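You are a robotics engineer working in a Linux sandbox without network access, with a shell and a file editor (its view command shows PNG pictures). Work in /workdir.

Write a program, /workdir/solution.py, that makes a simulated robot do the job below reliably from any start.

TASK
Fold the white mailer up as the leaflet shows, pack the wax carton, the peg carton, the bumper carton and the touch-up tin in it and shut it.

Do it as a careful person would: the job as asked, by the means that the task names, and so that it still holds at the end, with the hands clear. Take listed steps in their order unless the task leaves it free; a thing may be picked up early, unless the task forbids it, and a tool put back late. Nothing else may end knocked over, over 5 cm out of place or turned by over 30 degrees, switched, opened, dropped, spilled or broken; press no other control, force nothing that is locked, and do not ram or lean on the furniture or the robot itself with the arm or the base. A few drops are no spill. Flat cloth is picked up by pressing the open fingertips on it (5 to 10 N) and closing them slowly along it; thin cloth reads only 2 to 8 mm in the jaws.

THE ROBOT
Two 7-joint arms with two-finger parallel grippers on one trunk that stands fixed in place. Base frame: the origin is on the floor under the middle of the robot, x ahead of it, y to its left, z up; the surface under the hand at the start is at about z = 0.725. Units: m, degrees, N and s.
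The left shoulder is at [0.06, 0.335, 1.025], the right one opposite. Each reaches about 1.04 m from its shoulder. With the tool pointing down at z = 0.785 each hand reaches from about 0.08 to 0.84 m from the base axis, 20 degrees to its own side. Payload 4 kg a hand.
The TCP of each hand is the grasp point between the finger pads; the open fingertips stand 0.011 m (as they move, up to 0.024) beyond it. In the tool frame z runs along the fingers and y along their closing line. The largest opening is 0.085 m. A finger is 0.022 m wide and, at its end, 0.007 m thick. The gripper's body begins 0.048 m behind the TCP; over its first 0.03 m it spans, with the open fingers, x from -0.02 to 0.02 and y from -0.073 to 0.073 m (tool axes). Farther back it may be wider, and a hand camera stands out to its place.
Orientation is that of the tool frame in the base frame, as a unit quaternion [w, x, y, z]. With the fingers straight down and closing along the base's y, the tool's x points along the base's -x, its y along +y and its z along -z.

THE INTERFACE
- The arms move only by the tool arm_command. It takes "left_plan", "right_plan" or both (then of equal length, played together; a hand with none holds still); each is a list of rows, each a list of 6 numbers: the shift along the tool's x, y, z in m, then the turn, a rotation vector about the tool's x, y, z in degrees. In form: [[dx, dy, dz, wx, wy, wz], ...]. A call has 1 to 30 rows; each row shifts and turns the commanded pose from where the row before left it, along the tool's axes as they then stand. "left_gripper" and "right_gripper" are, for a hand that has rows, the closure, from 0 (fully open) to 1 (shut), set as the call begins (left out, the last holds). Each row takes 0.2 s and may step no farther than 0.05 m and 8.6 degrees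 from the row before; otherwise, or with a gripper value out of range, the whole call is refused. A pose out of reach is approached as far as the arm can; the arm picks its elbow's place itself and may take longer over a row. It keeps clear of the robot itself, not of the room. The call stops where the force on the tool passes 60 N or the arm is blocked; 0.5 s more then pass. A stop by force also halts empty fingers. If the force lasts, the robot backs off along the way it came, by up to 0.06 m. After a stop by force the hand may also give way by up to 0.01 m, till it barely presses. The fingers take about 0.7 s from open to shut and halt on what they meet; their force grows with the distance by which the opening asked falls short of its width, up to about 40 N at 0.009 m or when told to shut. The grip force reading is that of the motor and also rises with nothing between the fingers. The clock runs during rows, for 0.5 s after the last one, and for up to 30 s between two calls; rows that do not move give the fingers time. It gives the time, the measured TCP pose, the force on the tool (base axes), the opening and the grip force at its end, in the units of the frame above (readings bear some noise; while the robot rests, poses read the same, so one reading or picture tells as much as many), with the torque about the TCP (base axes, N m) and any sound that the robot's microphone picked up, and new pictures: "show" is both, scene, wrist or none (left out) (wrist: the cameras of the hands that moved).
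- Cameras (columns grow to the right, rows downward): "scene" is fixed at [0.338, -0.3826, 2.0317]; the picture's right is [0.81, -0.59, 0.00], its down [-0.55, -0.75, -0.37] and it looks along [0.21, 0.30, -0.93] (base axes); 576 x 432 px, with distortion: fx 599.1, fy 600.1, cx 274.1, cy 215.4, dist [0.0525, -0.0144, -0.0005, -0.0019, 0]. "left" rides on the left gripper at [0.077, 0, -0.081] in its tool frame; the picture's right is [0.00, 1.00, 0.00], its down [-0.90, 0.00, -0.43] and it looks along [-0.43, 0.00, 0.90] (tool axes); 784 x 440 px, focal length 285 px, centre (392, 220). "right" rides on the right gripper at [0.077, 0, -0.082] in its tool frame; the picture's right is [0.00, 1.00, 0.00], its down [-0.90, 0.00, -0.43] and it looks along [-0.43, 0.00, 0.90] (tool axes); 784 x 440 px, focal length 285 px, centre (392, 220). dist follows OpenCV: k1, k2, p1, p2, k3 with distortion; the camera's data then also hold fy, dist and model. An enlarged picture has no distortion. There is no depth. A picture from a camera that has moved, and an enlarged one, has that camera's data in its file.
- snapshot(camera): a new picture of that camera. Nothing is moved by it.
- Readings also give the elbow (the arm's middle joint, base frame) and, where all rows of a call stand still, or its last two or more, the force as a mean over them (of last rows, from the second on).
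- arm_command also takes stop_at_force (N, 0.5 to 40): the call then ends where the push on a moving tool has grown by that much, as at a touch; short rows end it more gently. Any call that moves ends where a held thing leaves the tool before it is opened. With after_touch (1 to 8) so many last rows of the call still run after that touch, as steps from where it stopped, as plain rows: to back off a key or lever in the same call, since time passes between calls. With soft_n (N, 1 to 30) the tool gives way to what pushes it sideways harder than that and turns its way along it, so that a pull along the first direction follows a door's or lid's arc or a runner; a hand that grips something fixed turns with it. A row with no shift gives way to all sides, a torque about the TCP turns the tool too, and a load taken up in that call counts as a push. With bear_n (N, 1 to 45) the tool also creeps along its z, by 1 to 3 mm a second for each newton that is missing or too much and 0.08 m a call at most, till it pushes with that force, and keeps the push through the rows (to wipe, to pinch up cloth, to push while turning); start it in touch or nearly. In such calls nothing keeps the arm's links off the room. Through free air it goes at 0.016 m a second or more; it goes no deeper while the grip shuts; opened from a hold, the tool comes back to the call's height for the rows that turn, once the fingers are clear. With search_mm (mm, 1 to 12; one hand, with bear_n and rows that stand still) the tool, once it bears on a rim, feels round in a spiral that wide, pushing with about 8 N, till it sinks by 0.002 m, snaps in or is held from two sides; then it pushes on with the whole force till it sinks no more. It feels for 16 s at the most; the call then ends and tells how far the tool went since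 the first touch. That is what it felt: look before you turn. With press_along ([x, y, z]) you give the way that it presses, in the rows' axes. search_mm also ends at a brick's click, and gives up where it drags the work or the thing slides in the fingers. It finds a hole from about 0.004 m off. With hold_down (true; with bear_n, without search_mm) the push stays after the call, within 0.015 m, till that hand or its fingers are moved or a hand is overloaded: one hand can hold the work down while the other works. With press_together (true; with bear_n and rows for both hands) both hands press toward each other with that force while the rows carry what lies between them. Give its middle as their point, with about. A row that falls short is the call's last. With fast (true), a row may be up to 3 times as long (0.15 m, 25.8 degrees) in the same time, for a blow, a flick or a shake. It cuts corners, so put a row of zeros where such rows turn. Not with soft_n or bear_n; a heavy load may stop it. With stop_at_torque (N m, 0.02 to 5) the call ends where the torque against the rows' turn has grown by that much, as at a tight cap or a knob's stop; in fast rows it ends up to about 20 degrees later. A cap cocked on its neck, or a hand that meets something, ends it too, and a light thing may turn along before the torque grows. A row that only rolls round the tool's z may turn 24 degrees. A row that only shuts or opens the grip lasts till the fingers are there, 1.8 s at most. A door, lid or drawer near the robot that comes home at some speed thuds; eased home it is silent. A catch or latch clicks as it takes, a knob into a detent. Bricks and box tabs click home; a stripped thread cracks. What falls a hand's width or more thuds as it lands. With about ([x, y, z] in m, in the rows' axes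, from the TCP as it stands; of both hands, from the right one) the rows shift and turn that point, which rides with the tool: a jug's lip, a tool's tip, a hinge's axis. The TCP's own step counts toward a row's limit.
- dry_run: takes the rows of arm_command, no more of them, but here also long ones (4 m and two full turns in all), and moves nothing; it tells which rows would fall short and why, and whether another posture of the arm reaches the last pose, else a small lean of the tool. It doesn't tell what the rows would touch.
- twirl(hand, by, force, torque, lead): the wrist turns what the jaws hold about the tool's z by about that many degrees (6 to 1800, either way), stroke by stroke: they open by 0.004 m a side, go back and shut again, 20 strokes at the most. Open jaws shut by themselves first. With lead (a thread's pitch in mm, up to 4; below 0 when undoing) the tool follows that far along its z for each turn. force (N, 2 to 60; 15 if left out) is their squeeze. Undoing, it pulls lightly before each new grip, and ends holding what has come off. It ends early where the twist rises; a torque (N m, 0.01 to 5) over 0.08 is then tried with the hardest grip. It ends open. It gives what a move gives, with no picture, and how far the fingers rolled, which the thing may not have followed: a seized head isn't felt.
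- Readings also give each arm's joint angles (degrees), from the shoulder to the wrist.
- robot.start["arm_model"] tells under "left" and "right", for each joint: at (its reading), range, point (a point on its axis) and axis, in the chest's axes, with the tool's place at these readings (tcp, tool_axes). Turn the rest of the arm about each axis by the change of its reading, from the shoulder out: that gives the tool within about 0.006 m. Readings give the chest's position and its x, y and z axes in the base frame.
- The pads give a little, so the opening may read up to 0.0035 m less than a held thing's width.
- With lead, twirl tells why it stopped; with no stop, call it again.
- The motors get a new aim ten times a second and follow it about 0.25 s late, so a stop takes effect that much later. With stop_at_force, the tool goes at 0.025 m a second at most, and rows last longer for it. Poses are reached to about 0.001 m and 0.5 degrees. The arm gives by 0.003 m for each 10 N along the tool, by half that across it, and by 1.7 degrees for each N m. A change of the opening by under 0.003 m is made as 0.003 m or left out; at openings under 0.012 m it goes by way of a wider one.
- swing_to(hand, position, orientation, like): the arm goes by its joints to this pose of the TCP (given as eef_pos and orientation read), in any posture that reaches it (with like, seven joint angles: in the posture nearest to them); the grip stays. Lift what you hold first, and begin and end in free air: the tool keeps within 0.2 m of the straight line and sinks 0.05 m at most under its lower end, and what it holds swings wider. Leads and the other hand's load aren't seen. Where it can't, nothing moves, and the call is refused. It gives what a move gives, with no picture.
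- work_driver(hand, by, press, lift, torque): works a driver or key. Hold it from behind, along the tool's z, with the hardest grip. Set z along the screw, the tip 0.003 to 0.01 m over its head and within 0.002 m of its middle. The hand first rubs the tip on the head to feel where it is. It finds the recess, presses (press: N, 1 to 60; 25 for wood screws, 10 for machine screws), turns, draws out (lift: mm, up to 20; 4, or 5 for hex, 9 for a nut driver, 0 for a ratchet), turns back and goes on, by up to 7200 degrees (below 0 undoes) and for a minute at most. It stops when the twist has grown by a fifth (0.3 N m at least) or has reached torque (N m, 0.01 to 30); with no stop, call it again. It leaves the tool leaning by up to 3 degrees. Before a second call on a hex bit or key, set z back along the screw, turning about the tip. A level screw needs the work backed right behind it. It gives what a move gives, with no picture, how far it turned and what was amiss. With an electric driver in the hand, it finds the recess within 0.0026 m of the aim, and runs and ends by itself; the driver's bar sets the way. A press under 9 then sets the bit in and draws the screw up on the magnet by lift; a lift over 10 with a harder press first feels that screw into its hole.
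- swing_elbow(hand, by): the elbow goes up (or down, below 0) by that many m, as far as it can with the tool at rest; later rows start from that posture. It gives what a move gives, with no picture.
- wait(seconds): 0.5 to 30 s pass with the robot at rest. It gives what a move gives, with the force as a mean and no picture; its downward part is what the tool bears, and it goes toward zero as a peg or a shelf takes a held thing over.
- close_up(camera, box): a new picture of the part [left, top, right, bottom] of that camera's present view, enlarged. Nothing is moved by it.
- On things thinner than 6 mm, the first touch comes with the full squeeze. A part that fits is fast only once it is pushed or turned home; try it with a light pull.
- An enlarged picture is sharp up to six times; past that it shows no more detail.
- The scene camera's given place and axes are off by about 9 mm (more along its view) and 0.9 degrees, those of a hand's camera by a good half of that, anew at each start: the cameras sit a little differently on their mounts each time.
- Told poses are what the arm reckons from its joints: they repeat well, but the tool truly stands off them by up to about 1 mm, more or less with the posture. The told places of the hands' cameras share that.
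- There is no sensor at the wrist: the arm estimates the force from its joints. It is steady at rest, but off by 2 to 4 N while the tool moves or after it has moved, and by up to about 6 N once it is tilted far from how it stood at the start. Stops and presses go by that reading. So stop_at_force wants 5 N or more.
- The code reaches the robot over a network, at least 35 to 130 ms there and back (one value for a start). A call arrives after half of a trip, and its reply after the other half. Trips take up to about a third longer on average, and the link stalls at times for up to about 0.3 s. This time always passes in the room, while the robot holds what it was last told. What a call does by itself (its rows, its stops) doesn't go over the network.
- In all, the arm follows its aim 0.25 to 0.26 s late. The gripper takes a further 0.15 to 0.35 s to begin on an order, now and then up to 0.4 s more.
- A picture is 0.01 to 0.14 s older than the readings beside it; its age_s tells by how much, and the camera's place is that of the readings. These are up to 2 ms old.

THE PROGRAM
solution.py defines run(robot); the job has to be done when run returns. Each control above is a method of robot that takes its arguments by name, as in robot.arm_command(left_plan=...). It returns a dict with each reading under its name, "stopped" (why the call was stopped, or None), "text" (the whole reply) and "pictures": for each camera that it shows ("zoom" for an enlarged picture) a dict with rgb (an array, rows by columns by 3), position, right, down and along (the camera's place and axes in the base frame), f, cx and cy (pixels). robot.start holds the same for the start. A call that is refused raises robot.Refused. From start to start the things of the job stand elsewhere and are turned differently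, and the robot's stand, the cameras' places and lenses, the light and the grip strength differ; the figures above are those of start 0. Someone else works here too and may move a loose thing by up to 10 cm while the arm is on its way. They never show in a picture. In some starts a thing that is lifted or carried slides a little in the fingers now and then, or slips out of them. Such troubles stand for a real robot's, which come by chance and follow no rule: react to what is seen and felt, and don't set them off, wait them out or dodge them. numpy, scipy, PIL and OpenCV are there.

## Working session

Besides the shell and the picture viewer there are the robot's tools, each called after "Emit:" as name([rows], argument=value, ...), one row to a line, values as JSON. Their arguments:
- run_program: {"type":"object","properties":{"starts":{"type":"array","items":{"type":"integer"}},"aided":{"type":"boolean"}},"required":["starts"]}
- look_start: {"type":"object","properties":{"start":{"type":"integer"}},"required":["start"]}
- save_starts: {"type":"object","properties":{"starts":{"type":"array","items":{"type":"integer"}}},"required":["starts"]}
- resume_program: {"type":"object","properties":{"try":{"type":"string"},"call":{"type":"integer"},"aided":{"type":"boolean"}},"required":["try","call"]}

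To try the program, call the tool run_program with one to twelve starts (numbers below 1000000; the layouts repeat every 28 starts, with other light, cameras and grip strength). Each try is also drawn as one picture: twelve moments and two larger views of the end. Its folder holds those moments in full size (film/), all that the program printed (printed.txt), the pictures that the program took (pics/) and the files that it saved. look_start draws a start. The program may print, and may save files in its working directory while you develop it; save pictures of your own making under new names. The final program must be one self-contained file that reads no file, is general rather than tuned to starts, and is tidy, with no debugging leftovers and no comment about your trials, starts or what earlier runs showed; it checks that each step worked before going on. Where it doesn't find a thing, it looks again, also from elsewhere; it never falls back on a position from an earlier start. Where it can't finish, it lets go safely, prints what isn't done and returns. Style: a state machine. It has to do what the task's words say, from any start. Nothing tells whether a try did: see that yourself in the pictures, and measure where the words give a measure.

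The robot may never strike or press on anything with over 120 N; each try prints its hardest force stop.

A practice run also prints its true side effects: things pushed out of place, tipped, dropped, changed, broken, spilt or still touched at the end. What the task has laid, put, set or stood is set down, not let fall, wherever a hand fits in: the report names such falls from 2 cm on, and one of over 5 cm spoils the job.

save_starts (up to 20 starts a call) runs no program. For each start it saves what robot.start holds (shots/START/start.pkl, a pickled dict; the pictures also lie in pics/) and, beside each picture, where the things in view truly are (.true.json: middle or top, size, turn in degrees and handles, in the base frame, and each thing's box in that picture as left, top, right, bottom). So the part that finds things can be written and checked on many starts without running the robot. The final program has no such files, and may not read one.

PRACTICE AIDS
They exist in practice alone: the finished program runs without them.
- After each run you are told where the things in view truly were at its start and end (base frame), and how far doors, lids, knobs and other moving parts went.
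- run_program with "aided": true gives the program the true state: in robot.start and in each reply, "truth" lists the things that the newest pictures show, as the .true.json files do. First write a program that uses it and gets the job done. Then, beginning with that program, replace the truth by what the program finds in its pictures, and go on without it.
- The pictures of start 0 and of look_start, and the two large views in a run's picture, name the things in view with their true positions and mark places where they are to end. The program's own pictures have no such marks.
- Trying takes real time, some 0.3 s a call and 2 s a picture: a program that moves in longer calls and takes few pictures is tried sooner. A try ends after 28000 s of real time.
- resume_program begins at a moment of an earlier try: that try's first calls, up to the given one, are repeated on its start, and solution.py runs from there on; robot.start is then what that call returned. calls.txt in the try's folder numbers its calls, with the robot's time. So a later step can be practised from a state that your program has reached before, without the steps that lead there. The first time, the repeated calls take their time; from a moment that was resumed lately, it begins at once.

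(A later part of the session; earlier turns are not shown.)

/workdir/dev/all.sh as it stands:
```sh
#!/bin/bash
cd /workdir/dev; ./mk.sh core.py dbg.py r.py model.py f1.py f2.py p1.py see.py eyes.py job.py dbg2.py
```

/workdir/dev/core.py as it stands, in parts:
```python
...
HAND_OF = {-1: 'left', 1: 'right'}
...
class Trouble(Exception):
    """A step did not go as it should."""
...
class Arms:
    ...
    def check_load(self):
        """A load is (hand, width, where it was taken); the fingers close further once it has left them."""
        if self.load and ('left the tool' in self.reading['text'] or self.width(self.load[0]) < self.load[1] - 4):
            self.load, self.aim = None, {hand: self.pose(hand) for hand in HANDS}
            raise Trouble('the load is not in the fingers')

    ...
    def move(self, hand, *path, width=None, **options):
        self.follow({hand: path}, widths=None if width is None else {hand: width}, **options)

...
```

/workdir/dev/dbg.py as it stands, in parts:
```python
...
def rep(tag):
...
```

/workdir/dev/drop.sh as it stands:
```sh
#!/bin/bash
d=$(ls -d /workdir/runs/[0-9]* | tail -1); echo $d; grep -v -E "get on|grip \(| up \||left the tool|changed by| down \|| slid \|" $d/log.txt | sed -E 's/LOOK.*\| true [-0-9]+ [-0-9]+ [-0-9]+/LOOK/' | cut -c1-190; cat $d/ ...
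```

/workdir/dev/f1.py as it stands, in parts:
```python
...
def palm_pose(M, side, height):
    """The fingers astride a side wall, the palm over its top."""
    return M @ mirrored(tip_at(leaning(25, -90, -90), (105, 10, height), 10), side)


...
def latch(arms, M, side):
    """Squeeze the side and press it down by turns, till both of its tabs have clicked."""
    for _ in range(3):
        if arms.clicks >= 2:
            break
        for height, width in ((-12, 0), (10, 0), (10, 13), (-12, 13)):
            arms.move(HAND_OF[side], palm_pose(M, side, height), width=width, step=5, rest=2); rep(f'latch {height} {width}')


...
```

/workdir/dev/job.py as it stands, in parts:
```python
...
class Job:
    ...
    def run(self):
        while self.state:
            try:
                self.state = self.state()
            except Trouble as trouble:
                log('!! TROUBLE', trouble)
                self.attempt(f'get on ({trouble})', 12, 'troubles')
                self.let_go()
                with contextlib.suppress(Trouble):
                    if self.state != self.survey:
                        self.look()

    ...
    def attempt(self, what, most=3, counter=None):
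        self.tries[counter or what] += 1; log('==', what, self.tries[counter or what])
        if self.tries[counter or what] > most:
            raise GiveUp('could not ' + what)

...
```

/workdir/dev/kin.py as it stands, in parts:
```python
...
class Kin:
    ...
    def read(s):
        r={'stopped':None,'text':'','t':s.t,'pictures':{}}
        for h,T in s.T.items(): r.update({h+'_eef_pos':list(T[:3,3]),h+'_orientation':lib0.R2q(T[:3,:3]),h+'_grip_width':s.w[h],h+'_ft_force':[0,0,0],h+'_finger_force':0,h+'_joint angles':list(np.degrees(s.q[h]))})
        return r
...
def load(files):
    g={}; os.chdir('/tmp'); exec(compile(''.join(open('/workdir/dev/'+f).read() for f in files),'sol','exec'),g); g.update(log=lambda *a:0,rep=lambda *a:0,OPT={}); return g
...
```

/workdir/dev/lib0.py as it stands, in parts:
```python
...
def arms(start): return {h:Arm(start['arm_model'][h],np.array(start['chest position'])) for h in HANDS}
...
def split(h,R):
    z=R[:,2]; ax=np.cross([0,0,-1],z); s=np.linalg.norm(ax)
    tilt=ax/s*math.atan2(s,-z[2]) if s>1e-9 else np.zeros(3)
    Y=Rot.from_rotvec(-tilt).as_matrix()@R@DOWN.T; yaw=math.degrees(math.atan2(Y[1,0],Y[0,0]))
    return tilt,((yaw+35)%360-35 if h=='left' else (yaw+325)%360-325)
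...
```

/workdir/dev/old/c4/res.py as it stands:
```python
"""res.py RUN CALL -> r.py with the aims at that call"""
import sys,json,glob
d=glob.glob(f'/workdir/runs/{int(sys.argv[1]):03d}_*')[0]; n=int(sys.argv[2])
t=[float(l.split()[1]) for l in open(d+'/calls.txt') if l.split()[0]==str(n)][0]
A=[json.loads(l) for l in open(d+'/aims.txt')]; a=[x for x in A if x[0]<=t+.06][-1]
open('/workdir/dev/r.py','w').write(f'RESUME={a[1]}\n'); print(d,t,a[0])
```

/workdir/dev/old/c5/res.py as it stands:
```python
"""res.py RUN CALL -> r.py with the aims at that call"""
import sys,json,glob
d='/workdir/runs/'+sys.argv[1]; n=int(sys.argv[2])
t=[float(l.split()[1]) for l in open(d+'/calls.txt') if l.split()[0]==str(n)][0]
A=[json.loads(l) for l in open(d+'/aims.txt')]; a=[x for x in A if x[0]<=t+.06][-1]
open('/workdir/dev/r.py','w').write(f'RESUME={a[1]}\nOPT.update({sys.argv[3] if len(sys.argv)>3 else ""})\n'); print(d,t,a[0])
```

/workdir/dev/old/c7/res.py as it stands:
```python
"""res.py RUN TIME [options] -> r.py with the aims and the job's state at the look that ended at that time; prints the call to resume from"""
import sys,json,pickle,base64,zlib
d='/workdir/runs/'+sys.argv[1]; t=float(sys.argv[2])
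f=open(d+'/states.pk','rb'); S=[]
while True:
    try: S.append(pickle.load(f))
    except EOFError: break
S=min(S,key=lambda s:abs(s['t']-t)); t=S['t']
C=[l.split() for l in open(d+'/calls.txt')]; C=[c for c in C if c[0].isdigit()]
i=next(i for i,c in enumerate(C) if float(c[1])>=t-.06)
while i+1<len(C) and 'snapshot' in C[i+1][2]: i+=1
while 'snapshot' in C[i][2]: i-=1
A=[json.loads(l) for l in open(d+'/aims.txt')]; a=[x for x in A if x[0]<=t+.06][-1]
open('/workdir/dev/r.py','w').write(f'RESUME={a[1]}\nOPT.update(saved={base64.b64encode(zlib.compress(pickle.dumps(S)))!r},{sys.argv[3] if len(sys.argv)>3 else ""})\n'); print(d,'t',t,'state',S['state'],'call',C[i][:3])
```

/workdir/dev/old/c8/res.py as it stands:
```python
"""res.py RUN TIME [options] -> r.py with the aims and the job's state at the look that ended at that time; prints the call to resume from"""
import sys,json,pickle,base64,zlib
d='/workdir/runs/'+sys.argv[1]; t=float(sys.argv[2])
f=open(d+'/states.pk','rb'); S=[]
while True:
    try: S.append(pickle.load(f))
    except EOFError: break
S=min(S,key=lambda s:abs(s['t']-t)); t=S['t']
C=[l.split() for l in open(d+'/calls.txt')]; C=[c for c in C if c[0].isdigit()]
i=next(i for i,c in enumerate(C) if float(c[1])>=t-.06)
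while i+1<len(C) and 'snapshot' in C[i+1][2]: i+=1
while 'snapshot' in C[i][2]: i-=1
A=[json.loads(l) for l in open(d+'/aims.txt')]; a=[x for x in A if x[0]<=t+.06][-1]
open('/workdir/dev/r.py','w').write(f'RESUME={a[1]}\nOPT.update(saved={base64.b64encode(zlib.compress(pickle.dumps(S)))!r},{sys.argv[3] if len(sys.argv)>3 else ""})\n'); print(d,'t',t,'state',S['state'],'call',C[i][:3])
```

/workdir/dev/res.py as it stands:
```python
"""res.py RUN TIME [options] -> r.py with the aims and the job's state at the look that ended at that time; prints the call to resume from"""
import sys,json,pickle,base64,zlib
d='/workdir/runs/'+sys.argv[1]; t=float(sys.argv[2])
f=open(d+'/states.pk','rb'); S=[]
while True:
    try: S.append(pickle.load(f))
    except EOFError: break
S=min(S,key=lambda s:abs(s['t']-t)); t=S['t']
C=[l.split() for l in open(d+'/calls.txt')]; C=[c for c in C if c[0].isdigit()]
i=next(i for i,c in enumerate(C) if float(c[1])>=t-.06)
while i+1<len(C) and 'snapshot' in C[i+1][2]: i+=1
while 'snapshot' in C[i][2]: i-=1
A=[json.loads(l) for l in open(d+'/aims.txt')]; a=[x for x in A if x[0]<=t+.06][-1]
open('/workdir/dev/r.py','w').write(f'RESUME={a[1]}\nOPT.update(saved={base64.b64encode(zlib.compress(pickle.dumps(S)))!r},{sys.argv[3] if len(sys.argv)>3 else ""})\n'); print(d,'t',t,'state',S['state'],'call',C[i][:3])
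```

View /tmp/m.png

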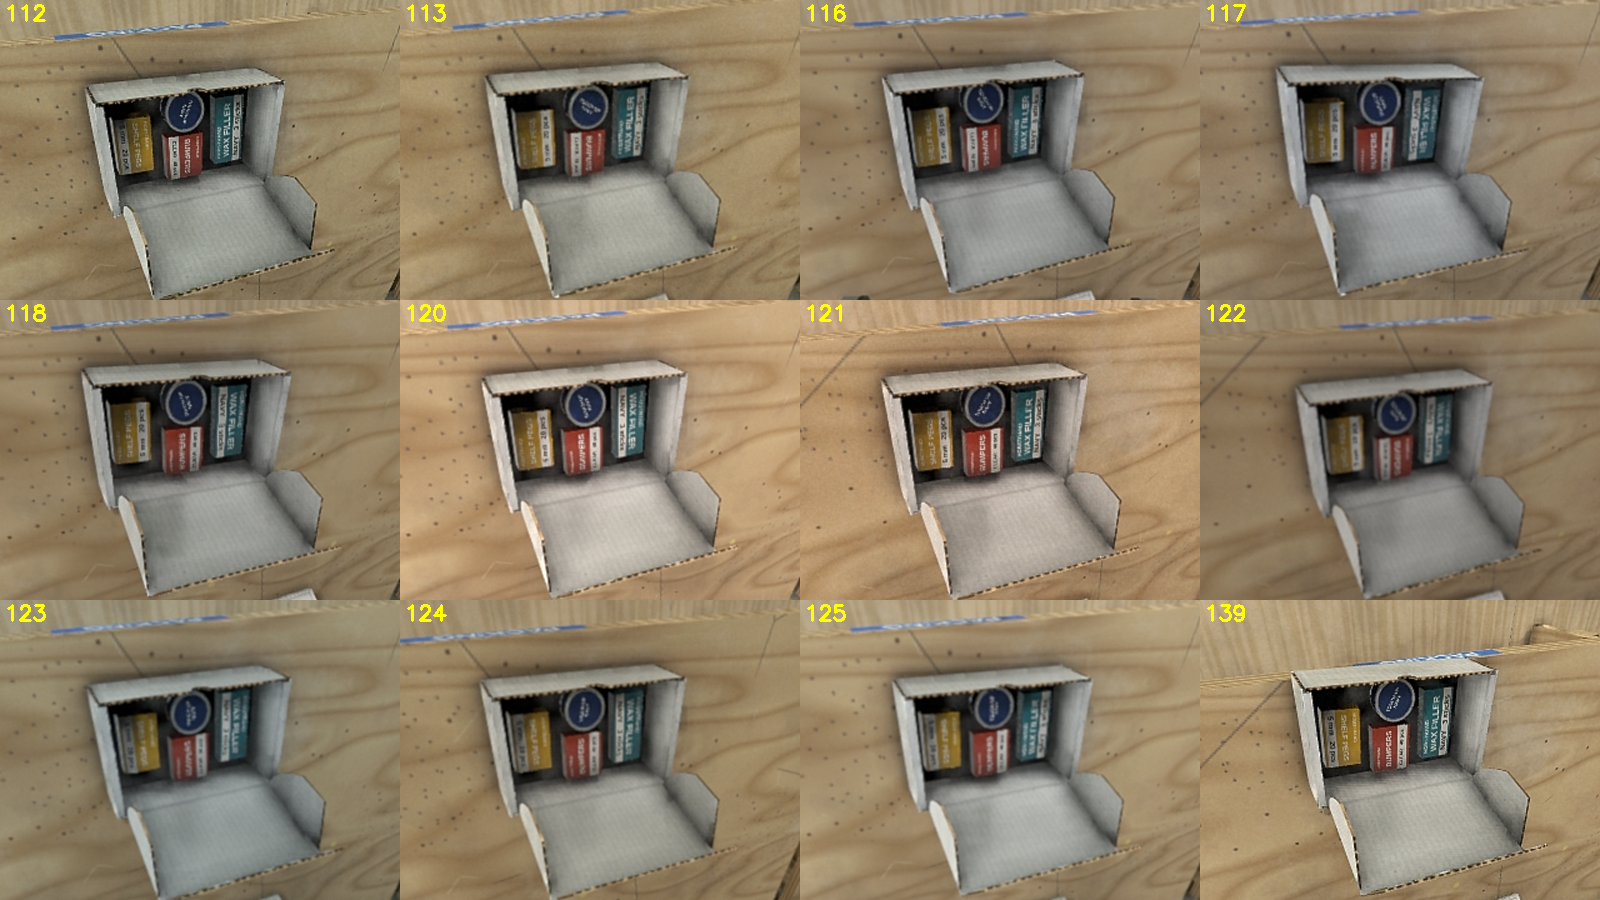

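```bash
cd /workdir/runs; python3 - <<'E'
import glob,pickle
for d in sorted(glob.glob('0[5-6][0-9]_start*')):
    try: f=open(d+'/data.pk','rb')
    except: continue
    S={}
    while True:
        try: r=pickle.load(f)
        except Exception: break
        for t in r['truth'] or []:
            if 'wall top' in t['name'] and t.get('now',0)>70: S.setdefault(t['name'][13:14],{})[r['tag']]=t['now']
    if S and len(S.get('r',{}))>5:
        o=''
        for h in 'lr':
            v=list(S.get(h,{}).values()); w=[x for i,x in enumerate(v) if i==0 or abs(x-v[i-1])>.6]
            o+=f' {h}:'+' '.join('%.0f'%x for x in w)
        print(d,o)
E
```

```text
050_start57  l:93 r:94
050_start60  l:94 92 r:94 93 92
051_start61  l:93 92 91 r:94 93 92
051_start62  l:93 91 r:93 92 91
051_start63  l:93 92 r:94
051_start64  l:93 r:94 92 92
051_start65  l:94 92 r:94 93 92
051_start66  l:93 92 91 r:93 92 91
051_start67  l:93 92 91 r:94 93 92
051_start69  l:88 87 86 r:93 92 91
051_start70  l:93 92 r:94
051_start72  l:94 92 r:93 92 92
051_start73  l:93 92 91 r:92 91 91
052_start102  l:93 92 91 r:93 92 91
052_start103  l:91 90 89 r:93 92 91
052_start104  l:93 92 91 r:94 93 92
052_start105  l:93 92 90 r:93 92 91
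052_start106  l:93 92 91 r:93 92 91
052_start107  l:93 92 r:94 93
052_start108  l:93 92 r:82 83 84
052_start84  l:94 r:94
052_start87  l:91 90 89 r:94 93
052_start95  l:93 92 90 r:89
052_start96  l:93 92 r:94
052_start99  l:93 92 91 r:94 93 92
053_start103  l:90 r:93
054_start103  l:90 r:93
055_start103  l:90 88 86 85 84 83 82 r:93
057_start103  l:90 r:93
058_start103  l:90 r:93
060_start103  l:90 r:93
061_start103  l:90 89 r:93 92 91
066_start103  l:93 92 91 r:93 92 91
067_start111  l:93 92 91 90 88 r:93 92 91
067_start27  l:93 92 91 90 89 r:94 93 92
```

```bash
cd /workdir/runs; for r in 052_start108 052_start95 052_start107; do echo $r; sed -n '/roll the right side in 1/,/pack the wax/p' $r/log.txt | cut -c1-170 | tail -n +7; done; echo; sed -n '/roll the left side in 1/,/roll the right/p' 051_start69/log.txt | cut -c1-170 | tail -n +12
```

```text
052_start108
  533 130 | l:w9.5/44 d[0,-1,-13] F[-3,-3,20] r:w50.8 
  534 140 | l:w9.5/44 d[0,-1,-13] F[-3,-3,20] r:w42.8 
  535 150 | l:w9.5/44 d[0,-1,-13] F[-3,-2,20] r:w37.3 
  536 160 | l:w9.5/44 d[0,-1,-13] F[-4,-2,20] r:w28.1/4 
  538 170 | l:w9.5/44 d[0,0,-13] F[-3,-2,19] r:w22.9/18 d[1,-1,-4] F[0,-1,9] 
  539 180 | l:w9.5/44 d[0,0,-12] F[-3,-1,20] r:w10.4/10 d[0,-1,-6] F[1,-2,13] click, click
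STOP stopped in row 5 (right hand): the held thing left the tool; the commanded pose 
  542 leant | l:w9.5/44 d[-1,-1,-12] F[-4,-4,23] r:w9.2/44 
  544 palm 12 | l:w9.5/44 d[-2,-1,-12] F[-3,-3,24] r:w9.2/44 d[-1,0,-4] F[5,1,8] 
  545 palm 4 | l:w9.5/44 d[-2,-1,-12] F[-2,-3,22] r:w9.2/44 d[-1,0,-12] F[6,-2,23] 
  546 palm -4 | l:w9.5/43 d[-2,-1,-12] F[-3,-2,23] r:w9.2/44 d[-1,1,-19] F[9,-7,38] 
  547 palm -12 | l:w9.5/44 d[-2,-1,-12] F[-3,-2,22] r:w9.2/44 d[-1,1,-27] F[12,-11,51] 
  552 left | l:w9.5/44 d[-2,-1,-12] F[-2,-3,21] r:w41.9 
  556 left | l:w42.5 r:w41.9 
564 LOOK 506.4 -5.5 -91.0 q0.86/1 RFE=90 RBE=90 ROW=89 RIW=180 | true 507 -5 -91
== pack the wax carton 1
052_start95
  560 130 | l:w9.5/24 d[0,0,-12] F[-2,-4,24] r:w51.3 
  561 140 | l:w9.5/23 d[0,0,-11] F[-2,-4,23] r:w43.5 
  562 150 | l:w9.5/24 d[0,0,-11] F[-1,-4,23] r:w38.1 
  563 160 | l:w9.5/24 d[0,0,-11] F[-1,-3,23] r:w29.9 F[2,-1,6] 
  565 170 | l:w9.5/24 d[0,0,-11] F[-2,-3,23] r:w22.4/9 F[0,-2,7] 
  567 180 | l:w9.5/24 d[0,0,-11] F[-2,-3,23] r:w11.9/11 d[0,0,-5] F[0,-4,13] 
STOP stopped in row 5 (right hand): the held thing left the tool; the commanded pose 
  570 leant | l:w9.5/24 d[-1,-1,-11] F[-3,-4,22] r:w9.2/21 
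  572 palm 12 | l:w9.5/23 d[-1,0,-11] F[-3,-3,22] r:w9.5/22 d[-1,0,-3] F[4,-1,7] click, click
  573 palm 4 | l:w9.5/23 d[-1,0,-11] F[-3,-2,22] r:w9.5/21 d[-1,0,-11] F[6,-6,21] 
  574 palm -4 | l:w9.5/24 d[-1,0,-11] F[-2,-2,21] r:w9.5/20 d[-1,-1,-16] F[8,-8,29] 
  575 palm -12 | l:w9.5/24 d[-1,0,-10] F[-3,-2,22] r:w9.5/21 d[-1,0,-22] F[12,-10,44] 
  580 left | l:w9.5/24 d[-1,0,-10] F[-2,-2,21] r:w42.5 
  585 left | l:w42.5 r:w42.5 
592 LOOK 506.4 -1.8 -90.2 q0.83/1 RFE=90 RBE=90 ROW=90 RIW=180 | true 507 -3 -90
== pack the wax carton 1
052_start107
  609 130 | l:w9.5/40 d[-1,-1,-11] F[0,-5,22] r:w50.5 
  610 140 | l:w9.5/39 d[-1,-1,-10] F[-1,-5,20] r:w43.7 
  611 150 | l:w9.5/40 d[-1,-2,-10] F[-2,-3,22] r:w36.9 
  612 160 | l:w9.5/40 d[-1,-2,-10] F[-1,-2,21] r:w29.6 
  614 170 | l:w9.5/40 d[-1,-2,-10] F[0,-3,17] r:w23.2/16 d[0,-1,-4] F[2,-2,9] 
  615 180 | l:w9.5/40 d[-1,-2,-10] F[0,0,20] r:w13.3/15 d[1,-1,-7] F[2,0,16] 
  617 leant | l:w9.5/40 d[0,-2,-9] F[0,-3,17] r:w9.5 
  618 palm 12 | l:w9.5/40 d[-1,-2,-9] F[1,-2,17] r:w9.5/3 d[-1,-1,-3] click, click
STOP stopped in row 3 (right hand): the held thing left the tool; the commanded pose 
  622 palm 4 | l:w9.5/40 d[-1,-2,-9] F[-3,0,18] r:w9.1/3 d[0,-1,-7] F[2,-1,16] 
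  623 palm -4 | l:w9.5/40 d[-1,-2,-9] F[-2,-1,16] r:w9.1/3 d[0,-1,-14] F[5,-4,30] 
  624 palm -12 | l:w9.5/40 d[-1,-2,-9] F[-2,0,17] r:w9.5/4 d[0,-1,-22] F[7,-7,45] 
  630 left | l:w9.5/40 d[-1,-2,-9] F[-1,-1,19] r:w42.6 
  634 left | l:w42.6 r:w42.6 
642 LOOK 510.7 0.1 -91.1 q0.82/1 RFE=90 RBE=90 ROW=90 RIW=180 | true 511 -1 -91
== pack the wax carton 1

  600 160 | l:w30.1 r:w2.9/20 d[1,-2,-6] F[-1,2,12] 
  601 170 | l:w20.5/4 d[3,-1,-2] F[-3,0,6] r:w2.9/20 d[1,-2,-6] F[-1,2,12] 
  602 180 | l:w10.9/5 d[2,-1,-3] F[-1,-1,7] r:w2.9/20 d[1,-2,-6] F[-1,2,12] 
STOP stopped in row 4 (left hand): the held thing left the tool; the commanded pose i
  606 leant | l:w9.3/24 r:w3.2/20 d[1,-2,-6] F[0,1,11] 
  607 palm 12 | l:w9.3/25 d[1,0,-3] F[-4,-1,5] r:w2.9/20 d[1,-2,-5] F[-1,1,10] 
  608 palm 4 | l:w9.3/25 d[1,0,-11] F[-7,-6,21] r:w2.9/20 d[1,-2,-5] F[-1,2,9] 
  609 palm -4 | l:w9.3/24 d[1,0,-18] F[-9,-10,34] r:w2.9/20 d[1,-2,-5] F[-1,2,9] 
  610 palm -12 | l:w9.3/25 d[1,-1,-24] F[-11,-11,46] r:w2.9/20 d[1,-2,-5] F[-1,2,9] 
  615 left | l:w9.3/25 d[1,-1,-24] F[-12,-10,47] r:w41.9 
  616 latch -12 0 | l:w9.3/25 d[1,-1,-24] F[-12,-9,46] r:w41.9 
  618 latch 10 0 | l:w9.3/25 r:w41.9 
  620 latch 10 13 | l:w13.4 r:w41.9 
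  622 latch -12 13 | l:w13.1 d[-2,0,-23] F[-6,-8,44] r:w41.9 
  623 latch -12 0 | l:w11.2/25 d[-2,0,-23] F[-6,-4,48] r:w41.9 
  625 latch 10 0 | l:w9.3/24 r:w41.9 
  627 latch 10 13 | l:w13.1 r:w41.9 
  629 latch -12 13 | l:w13.4 d[-3,0,-21] F[-3,-7,42] r:w41.9 click, click
  633 left | l:w42.2 r:w41.9 
642 LOOK 500.8 0.4 -93.0 q0.83/1 BW=87 L=-21 LFE=90 LBE=90 LOW=89 LIW=180 ROW=36 | true 502 0 -93
== roll the right side in 1
```

```bash
cd /workdir/dev; python3 - <<'E'
def sub(f,a,b):
    s=open(f).read(); assert s.count(a)==1,(f,a,s.count(a)); open(f,'w').write(s.replace(a,b))
sub('f1.py','''    """Squeeze the side and press it down by turns, till both of its tabs have clicked."""
    for _ in range(3):
''','''    """Press the side's top flat with the fingers eased; squeeze it and press it by turns till both of its tabs have clicked."""
    arms.move(HAND_OF[side], palm_pose(M, side, -12), width=13, rest=3); rep('eased')
    for _ in range(3):
''')
E
sed -i 's/^        o.append(.|| .+/        o.append(" ".join("%s=%.0f"%(t["name"][13:14],t["now"]) for t in r.get("truth") or [] if "wall top" in t["name"]));  o.append('"'"'|| '"'"'+/' dbg.py; grep -n "wall top" dbg.py | cut -c1-200; grep -B1 "roll the right side in 1" ../runs/052_start108/log.txt | cut -c1-100
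```

```text
16:        o.append(" ".join("%s=%.0f"%(t["name"][13:14],t["now"]) for t in r.get("truth") or [] if "wall top" in t["name"]));  o.append('|| '+(f"{m['centre'][0]*1e3:.0f} {m['centre'][1]*1e3:.0f} {m['
495 LOOK 505.0 -3.4 -91.1 q0.84/1 BW=90 LFE=90 LBE=90 LOW=89 LIW=180 ROW=38 | true 505 -3 -91
== roll the right side in 1
```

```bash
cd /workdir/dev; python3 res.py 052_start108 495 "start='roll_sides', watch='^(180|leant|palm|eased|left|latch)', until='pack'"; ./all.sh
```

```text
/workdir/runs/052_start108 t 495.3 state roll_sides call ['258', '495.3', 's']
built
```

Emit:
resume_program(try="052_start108", call=258, aided=true)

```text
start 108: the program ran to its end; ended at 566 s after 48 calls; force stops 0; side effects: none; picture: runs/070_start108/film.png
truly, at the start (base frame, m): white mailer middle [0.596, -0.004, 0.726], turned -85.0 degrees; wax carton middle [0.646, 0.406, 0.733], turned 0.0 degrees; white mailer inside top [0.6, -0.004, 0.728], turned -85.0 degrees; peg carton middle [0.544, 0.339, 0.735], turned -93.0 degrees; bumper carton middle [0.639, -0.374, 0.734], turned -41.0 degrees; touch-up tin middle [0.737, -0.234, 0.737], turned 42.0 degrees; white mailer right front ear middle [0.509, -0.148, 0.726], turned to -0.0 degrees (shut 90.0, open 0.0); white mailer right wall top middle [0.612, -0.184, 0.726], turned to 0.0 degrees (shut 90.0, open 0.0); white mailer right inner wall middle [0.615, -0.22, 0.726], turned to 0.0 degrees (shut 90.0, open 0.0); white mailer right outer wall middle [0.608, -0.146, 0.726], turned to 0.0 degrees (shut 90.0, open 0.0); white mailer front wall middle [0.496, -0.013, 0.726], turned to 0.0 degrees (shut 90.0, open 0.0); white mailer left inner wall middle [0.576, 0.211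, 0.726], turned to 0.0 degrees (shut 90.0, open 0.0); white mailer left wall top middle [0.58, 0.175, 0.726], turned to 0.0 degrees (shut 90.0, open 0.0); white mailer left front ear middle [0.485, 0.121, 0.726], turned to -0.0 degrees (shut 90.0, open 0.0); white mailer right back ear middle [0.706, -0.13, 0.726], turned to 0.0 degrees (shut 90.0, open 0.0); white mailer left outer wall middle [0.583, 0.138, 0.726], turned to 0.0 degrees (shut 90.0, open 0.0)
truly, at the end (base frame, m): white mailer middle [0.507, -0.005, 0.726], turned -91.0 degrees; wax carton middle [0.646, 0.406, 0.733], turned 0.0 degrees; white mailer inside top [0.511, -0.005, 0.728], turned -91.0 degrees; peg carton middle [0.526, 0.361, 0.735], turned -180.0 degrees; bumper carton middle [0.639, -0.374, 0.734], turned -41.0 degrees; touch-up tin middle [0.731, -0.29, 0.737], turned 42.0 degrees; white mailer tuck flap middle [0.621, -0.007, 0.947], turned to 0.0 degrees (shut 90.0, open 0.0); white mailer right lid wing middle [0.589, -0.129, 0.858], turned to 4.9 degrees (shut 90.0, open 0.0); white mailer left lid wing middle [0.595, 0.116, 0.858], turned to 0.1 degrees (shut 90.0, open 0.0); white mailer lid middle [0.592, -0.006, 0.856], turned to -18.2 degrees (shut 90.0, open 0.0); white mailer left wall top middle [0.509, 0.1, 0.794], turned to 93.6 degrees (shut 90.0, open 0.0); white mailer right wall top middle [0.505, -0.11, 0.794], turned to 91.5 degrees (shut 90.0, open 0.0); white mailer left outer wall middle [0.509, 0.104, 0.761], turned to 89.6 degrees (shut 90.0, open 0.0); white mailer right outer wall middle [0.505, -0.113, 0.761], turned to 89.6 degrees (shut 90.0, open 0.0); white mailer right inner wall middle [0.505, -0.106, 0.761], turned to 87.9 degrees (shut 90.0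, open 0.0); white mailer left inner wall middle [0.509, 0.097, 0.761], turned to 85.8 degrees (shut 90.0, open 0.0)
truly, parts that move: white mailer right front ear turns from 90 (shut) to 0 (open) degrees: -0 at the start, -76 to 157.9 on the way, 89.6 at the end; white mailer right wall top turns from 90 (shut) to 0 (open) degrees: 0 at the start, -0.1 to 98.9 on the way, 91.5 at the end; white mailer right inner wall turns from 90 (shut) to 0 (open) degrees: 0 at the start, 0 to 103 on the way, 87.9 at the end; white mailer right outer wall turns from 90 (shut) to 0 (open) degrees: 0 at the start, -0.1 to 90.4 on the way, 89.6 at the end; white mailer front wall turns from 90 (shut) to 0 (open) degrees: 0 at the start, 0 to 160.8 on the way, 89.3 at the end; white mailer left inner wall turns from 90 (shut) to 0 (open) degrees: 0 at the start, 0 to 104.4 on the way, 85.8 at the end; white mailer left wall top turns from 90 (shut) to 0 (open) degrees: 0 at the start, -0.1 to 95.2 on the way, 93.6 at the end; white mailer left front ear turns from 90 (shut) to 0 (open) degrees: -0 at the start, -76 to 157.4 on the way, 89.6 at the end
Stopped: (until).  Not done: packing the wax carton, packing the peg carton, packing the bumper carton, packing the touch-up tin, shutting the lid.
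```

```bash
cd /workdir/dev; ./drop.sh | tail -22
```

```text
  506 wall | l:w9.5/44 d[-1,0,-14] F[-5,-6,27] r:w32.4 
  511 90 | l:w9.5/44 d[-1,0,-14] F[-5,-5,26] r:w32.4 
  514 200 | l:w9.5/43 d[-1,0,-14] F[-4,-6,25] r:w32.4 
  524 72 | l:w9.5/44 d[-1,-1,-12] F[-3,-4,23] r:w72.4 
  528 120 | l:w9.5/44 d[-1,-1,-11] F[-3,-4,19] r:w60.5 
  529 130 | l:w9.5/44 d[-1,-1,-11] F[-3,-3,18] r:w50.8 
  530 140 | l:w9.5/44 d[-1,-1,-10] F[-3,-2,18] r:w43.2 
  532 150 | l:w9.5/44 d[-1,-1,-10] F[-3,-3,18] r:w37.3 
  533 160 | l:w9.5/44 d[-1,-1,-10] F[-3,-2,17] r:w30.1 
  534 170 | l:w9.5/44 d[-1,-1,-10] F[-3,-1,16] r:w20.9/17 d[-1,-1,-3] F[3,-1,8] 
  535 180 | l:w9.5/44 d[-1,-1,-10] F[-4,0,15] r:w10.4/11 d[-1,-1,-5] F[3,-2,11] r=77 l=94 || 507 -4 0 -91 RIW=103 ROW=90 LFE=90 RWT=77 RBE=90 LWT=94 LOW=90 LIW=86 RFE=90 LBE=90 
  539 leant | l:w9.5/44 d[-2,-2,-9] F[-1,-2,15] r:w10.4 r=81 l=95 || 507 -5 1 -91 RIW=99 RWT=81 click, click
  541 palm 12 | l:w9.5/44 d[-2,-2,-9] F[-2,0,17] r:w9.5/16 l=95 r=82 || 507 -5 0 -91  
  542 palm 4 | l:w9.5/44 d[-2,-2,-9] F[-1,-1,14] r:w9.5/17 d[-1,-1,-10] F[6,-3,16] l=95 r=82 || 507 -5 0 -91  
  544 palm -4 | l:w9.5/44 d[-2,-2,-9] F[-1,-1,14] r:w9.5/16 d[0,-1,-15] F[8,-5,27] l=95 r=82 || 507 -5 0 -91 RWT=82 
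  545 palm -12 | l:w9.5/44 d[-2,-2,-9] F[-2,0,15] r:w9.5/17 d[0,-1,-22] F[10,-6,42] l=95 r=90 || 507 -5 0 -91 RIW=90 RWT=90 
  548 eased | l:w9.5/44 d[-1,-2,-9] F[-2,-1,16] r:w12.4 d[0,0,-22] l=95 r=90 || 507 -5 0 -91  
  552 left | l:w9.5/44 d[-2,-2,-8] F[-1,2,15] r:w42.5 l=95 r=92 || 507 -5 1 -91 RIW=88 FW=89 
  557 left | l:w42.5 r:w42.5 r=92 l=94 || 507 -5 0 -91 RLW=5 
566 LOOK wax(645,407,1) peg(526,361,1) bum(640,-373,138) tou(734,-290,0)
END 0 troubles, state pack
Stopped: (until).  Not done: packing the wax carton, packing the peg carton, packing the bumper carton, packing the touch-up tin, shutting the lid.
```

```bash
cd /workdir/dev; awk '$2>543 && $2<553' ../runs/052_start108/calls.txt; python3 res.py 052_start108 495 "start='roll_sides', watch='.', until='pack', first=lambda j:(rep('before'),latch(j.arms,j.M,1) if setattr(j.arms,'clicks',2) is None else 0,leave_wall(j.arms,'right'),leave_wall(j.arms,'left'),j.latched.add(1))"; python3 - <<'E'
import json
A=[json.loads(l) for l in open('/workdir/runs/052_start108/aims.txt')]; a=[x for x in A if x[0]<=547.6][-1]; print(a[0])
L=open('r.py').read().split('\n'); L[0]=f'RESUME={a[1]}'; open('r.py','w').write('\n'.join(L))
E
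./all.sh
```

```text
283 543.7 s arm_command
284 544.8 s arm_command
285 546.0 s arm_command
286 547.1 s arm_command
287 548.5 s arm_command
288 550.5 s arm_command
289 552.0 s arm_command
/workdir/runs/052_start108 t 495.3 state roll_sides call ['258', '495.3', 's']
547.1
built
```

Emit:
resume_program(try="052_start108", call=286, aided=true)

```text
start 108: the program ran to its end; ended at 570 s after 17 calls; force stops 0; side effects: none; picture: runs/071_start108/film.png
truly, at the start (base frame, m): white mailer middle [0.596, -0.004, 0.726], turned -85.0 degrees; wax carton middle [0.646, 0.406, 0.733], turned 0.0 degrees; white mailer inside top [0.6, -0.004, 0.728], turned -85.0 degrees; peg carton middle [0.544, 0.339, 0.735], turned -93.0 degrees; bumper carton middle [0.639, -0.374, 0.734], turned -41.0 degrees; touch-up tin middle [0.737, -0.234, 0.737], turned 42.0 degrees; white mailer right front ear middle [0.509, -0.148, 0.726], turned to -0.0 degrees (shut 90.0, open 0.0); white mailer right wall top middle [0.612, -0.184, 0.726], turned to 0.0 degrees (shut 90.0, open 0.0); white mailer right inner wall middle [0.615, -0.22, 0.726], turned to 0.0 degrees (shut 90.0, open 0.0); white mailer right outer wall middle [0.608, -0.146, 0.726], turned to 0.0 degrees (shut 90.0, open 0.0); white mailer front wall middle [0.496, -0.013, 0.726], turned to 0.0 degrees (shut 90.0, open 0.0); white mailer left inner wall middle [0.576, 0.211, 0.726], turned to 0.0 degrees (shut 90.0, open 0.0); white mailer left wall top middle [0.58, 0.175, 0.726], turned to 0.0 degrees (shut 90.0, open 0.0); white mailer left front ear middle [0.485, 0.121, 0.726], turned to -0.0 degrees (shut 90.0, open 0.0); white mailer right back ear middle [0.706, -0.13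, 0.726], turned to 0.0 degrees (shut 90.0, open 0.0); white mailer left outer wall middle [0.583, 0.138, 0.726], turned to 0.0 degrees (shut 90.0, open 0.0)
truly, at the end (base frame, m): white mailer middle [0.507, -0.005, 0.726], turned -91.0 degrees; wax carton middle [0.646, 0.406, 0.733], turned 0.0 degrees; white mailer inside top [0.511, -0.005, 0.728], turned -91.0 degrees; peg carton middle [0.526, 0.361, 0.735], turned -180.0 degrees; bumper carton middle [0.639, -0.374, 0.734], turned -41.0 degrees; touch-up tin middle [0.731, -0.29, 0.737], turned 42.0 degrees; white mailer right wall top middle [0.505, -0.11, 0.794], turned to 92.4 degrees (shut 90.0, open 0.0); white mailer right lid wing middle [0.588, -0.129, 0.858], turned to 4.9 degrees (shut 90.0, open 0.0); white mailer left wall top middle [0.509, 0.1, 0.794], turned to 93.2 degrees (shut 90.0, open 0.0); white mailer right front ear middle [0.468, -0.11, 0.76], turned to 89.6 degrees (shut 90.0, open 0.0); white mailer right inner wall middle [0.505, -0.106, 0.761], turned to 87.0 degrees (shut 90.0, open 0.0); white mailer right outer wall middle [0.505, -0.114, 0.761], turned to 89.6 degrees (shut 90.0, open 0.0); white mailer left lid wing middle [0.594, 0.116, 0.858], turned to 0.1 degrees (shut 90.0, open 0.0); white mailer lid middle [0.592, -0.006, 0.857], turned to -18.0 degrees (shut 90.0, open 0.0); white mailer tuck flap middle [0.62, -0.007, 0.948], turned to 0.0 degrees (shut 90.0, open 0.0); white mailer front wall middle [0.44, -0.004, 0.76], turned to 89.1 degrees (shut 90.0, open 0.0)
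truly, parts that move: white mailer right front ear turns from 90 (shut) to 0 (open) degrees: -0 at the start, -0 to 90.1 on the way, 89.6 at the end; white mailer right wall top turns from 90 (shut) to 0 (open) degrees: 0 at the start, 0 to 99 on the way, 92.4 at the end; white mailer right inner wall turns from 90 (shut) to 0 (open) degrees: 0 at the start, 0 to 100.5 on the way, 87 at the end; white mailer right outer wall turns from 90 (shut) to 0 (open) degrees: 0 at the start, 0 to 90.4 on the way, 89.6 at the end; white mailer front wall turns from 90 (shut) to 0 (open) degrees: 0 at the start, 0 to 89.1 on the way, 89.1 at the end; white mailer left inner wall turns from 90 (shut) to 0 (open) degrees: 0 at the start, 0 to 86.8 on the way, 86.2 at the end; white mailer left wall top turns from 90 (shut) to 0 (open) degrees: 0 at the start, 0 to 94.3 on the way, 93.2 at the end; white mailer left front ear turns from 90 (shut) to 0 (open) degrees: -0 at the start, -0 to 89.9 on the way, 89.6 at the end
Stopped: (until).  Not done: packing the wax carton, packing the peg carton, packing the bumper carton, packing the touch-up tin, shutting the lid.
```

```bash
cd /workdir/dev; ./drop.sh | tail -12
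```

```text
/workdir/runs/071_start108
  547 before | l:w9.5/44 d[-2,-1,-12] F[-3,-2,22] r:w9.2/44 d[-1,1,-27] F[12,-11,51] r=81 l=94 || 505 -5 0 -92 RIW=99 ROW=90 LFE=90 RWT=81 LWT=94 RBE=90 RFE=90 LOW=90 LIW=86 FW=89 
  550 eased | l:w9.5/44 d[-2,-1,-12] F[-3,-3,23] r:w13.1 d[-1,0,-27] r=82 l=94 || 506 -5 0 -91  
  556 left | l:w9.5/44 d[-2,-1,-12] F[-2,-2,23] r:w41.9 l=94 r=92 || 507 -5 1 -91 RWT=92 RIW=87 
  560 left | l:w42.5 r:w41.9 r=92 l=93 || 507 -5 0 -91 RLW=5 
END 0 troubles, state pack
Stopped: (until).  Not done: packing the wax carton, packing the peg carton, packing the bumper carton, packing the touch-up tin, shutting the lid.
```

View /workdir/runs/069_start125/film.png

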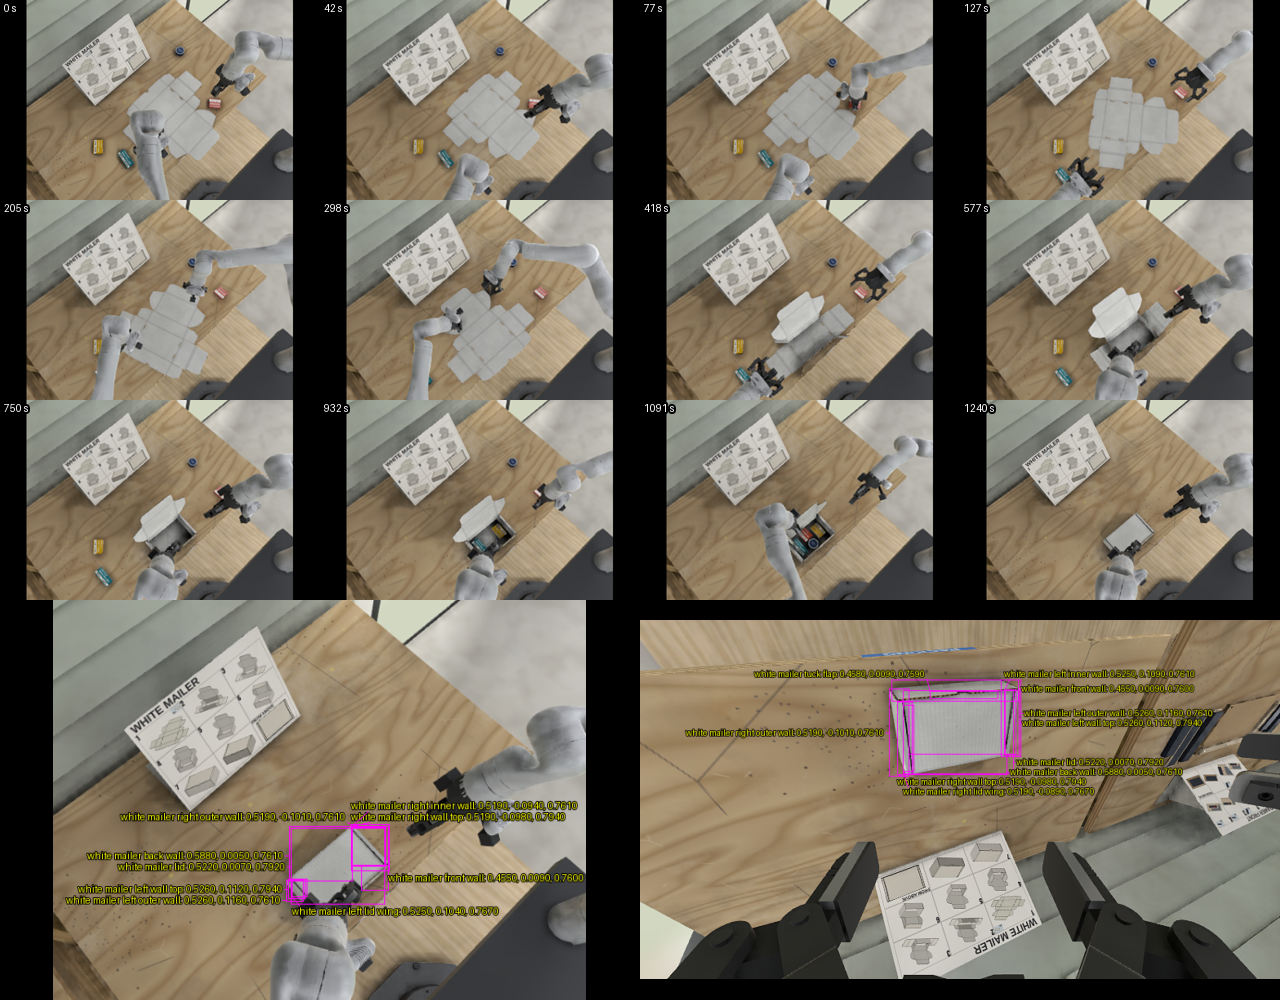

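```bash
cd /workdir/runs; ls 069_start125; for d in 069_*; do echo -n "$d: "; python3 - $d <<'E'
import sys
C=[l.split() for l in open(sys.argv[1]+'/calls.txt')]; C=[c for c in C if c[0].isdigit()]
# groups of snapshots: L = a look (2+2), f = single
s=''.join('s' if 'snap' in c[3] else 'w' if 'swing' in c[3] else '.' for c in C)
import re
s=re.sub(r'ss[.w]{1,3}ss','L',s); s=re.sub(r'[.w]+',lambda m:str(len(m.group())),s); print(s.replace('s','f'))
E
done
```

```text
calls.txt
film
film.png
pics
printed.txt
solution.py
069_start112: 3L1ff5L5f1f9f1f1f9f1f1f9f7L7L12L20L15L14L14L12L12L9L34L33L2f1f14L2f1f15L2f1f11L2f1f11L21L21L17L23L
069_start113: 3L1ff5L5f1f9f1f1f9f7L7L12L20L17L14L14L12L12L9L36L33L2f1f14L2f1f14L2f1f11L2f1f11L21L21L17L25L
069_start116: 3L1ff5L5f1f9f1f1f9f1f1f9f7L7L12L20L17L14L14L12L12L9L34L35L2f1f14L2f1f14L2f1f11L2f1f11L21L21L17L23L
069_start117: 3L1ff5L5f1f9f7L7L12L20L17L14L14L12L12L9L34L35L2f1f14L3f1f15L2f1f11L2f1f11L21L21L17L23L
069_start118: 3L1ff5L5f1f9f1f1f9f7L7L7L12L20L17L14L14L12L12L9L36L33L2f1f14L2f1f14L2f1f11L2f1f11L21L21L17L23L
069_start120: 3L1ff5L5f1f9f7L7L7L7L7L7L12L20L17L14L14L12L12L9L36L33L2f1f14L2f1f14L2f1f11L2f1f11L21L21L17L23L
069_start121: 3L1ff5L5f1f9f1f1f9f7L7L12L20L17L14L14L12L12L9L38L33L2f1f14L2f1f8L2f1f14L2f1f11L2f1f12L21L23L17L23L
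069_start122: 3L1ff5L5f1f9f1f1f9f7L7L12L20L15L14L14L12L12L9L38L35L2f1f14L2f1f14L2f1f4L2f1f11L2f1f11L21L21L17L23L
069_start123: 3L1ff5L5f1f9f1f1f7L1f1f9f2f1f10f7L7L12L20L17L14L14L12L12L9L38L35L2f1f14L2f1f14L2f1f12L2f1f11L21L21L17L23L
069_start124: 3L1ff5L5f1f9f1f1f9f7L7L12L20L17L14L14L12L12L9L38L33L2f1f14L2f1f15L2f1f11L2f1f12L21L21L17L23L
069_start125: 3L1ff5L5f1f10f1f1f9f1f1f9f7L7L7L7L7L7L12L20L17L14L14L12L12L9L34L35L2f1f14L2f1f9L30L2f1f14L2f1f11L2f1f11L21L23L17L25L
069_start139: 3L1ff5L11f1f9f1f1f9f7L7L12L20L15L14L14L12L12L9L34L33L9L2f1f14L2f1f4L2f1f14L2f1f11L2f1f11L21L21L9L17L23L5L
```

```bash
cd /workdir/dev; python3 - <<'E'
def sub(f,a,b):
    s=open(f).read(); assert s.count(a)==1,(f,a,s.count(a)); open(f,'w').write(s.replace(a,b))
sub('job.py','''                self.attempt(f'get on ({trouble})', 12, 'troubles')
''','''                self.attempt(f'get on ({trouble})', 12, 'troubles')
                print(f'Looking again: {trouble}.')
''')
sub('core.py',"raise Trouble('the load is not in the fingers')","raise Trouble('the load has slipped or was not gripped')")
E
echo > r.py; python3 final.py; mkdir -p old/c11; cp core.py model.py f1.py f2.py p1.py see.py eyes.py job.py old/c11/; cp ../solution.py old/c11/final_solution.py; diff old/c10/final_solution.py ../solution.py; md5sum ../solution.py
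```

```text
1663 lines; long: []
180c180
<             raise Trouble('the load is not in the fingers')
---
>             raise Trouble('the load has slipped or was not gripped')
599c599,600
<     """Squeeze the side and press it down by turns, till both of its tabs have clicked."""
---
>     """Press the side's top flat with the fingers eased; squeeze it and press it by turns till both of its tabs have clicked."""
>     arms.move(HAND_OF[side], palm_pose(M, side, -12), width=13, rest=3)
1423a1425
>                 print(f'Looking again: {trouble}.')
f7db123b0f3fd72a03d98657c56413d2  ../solution.py
```

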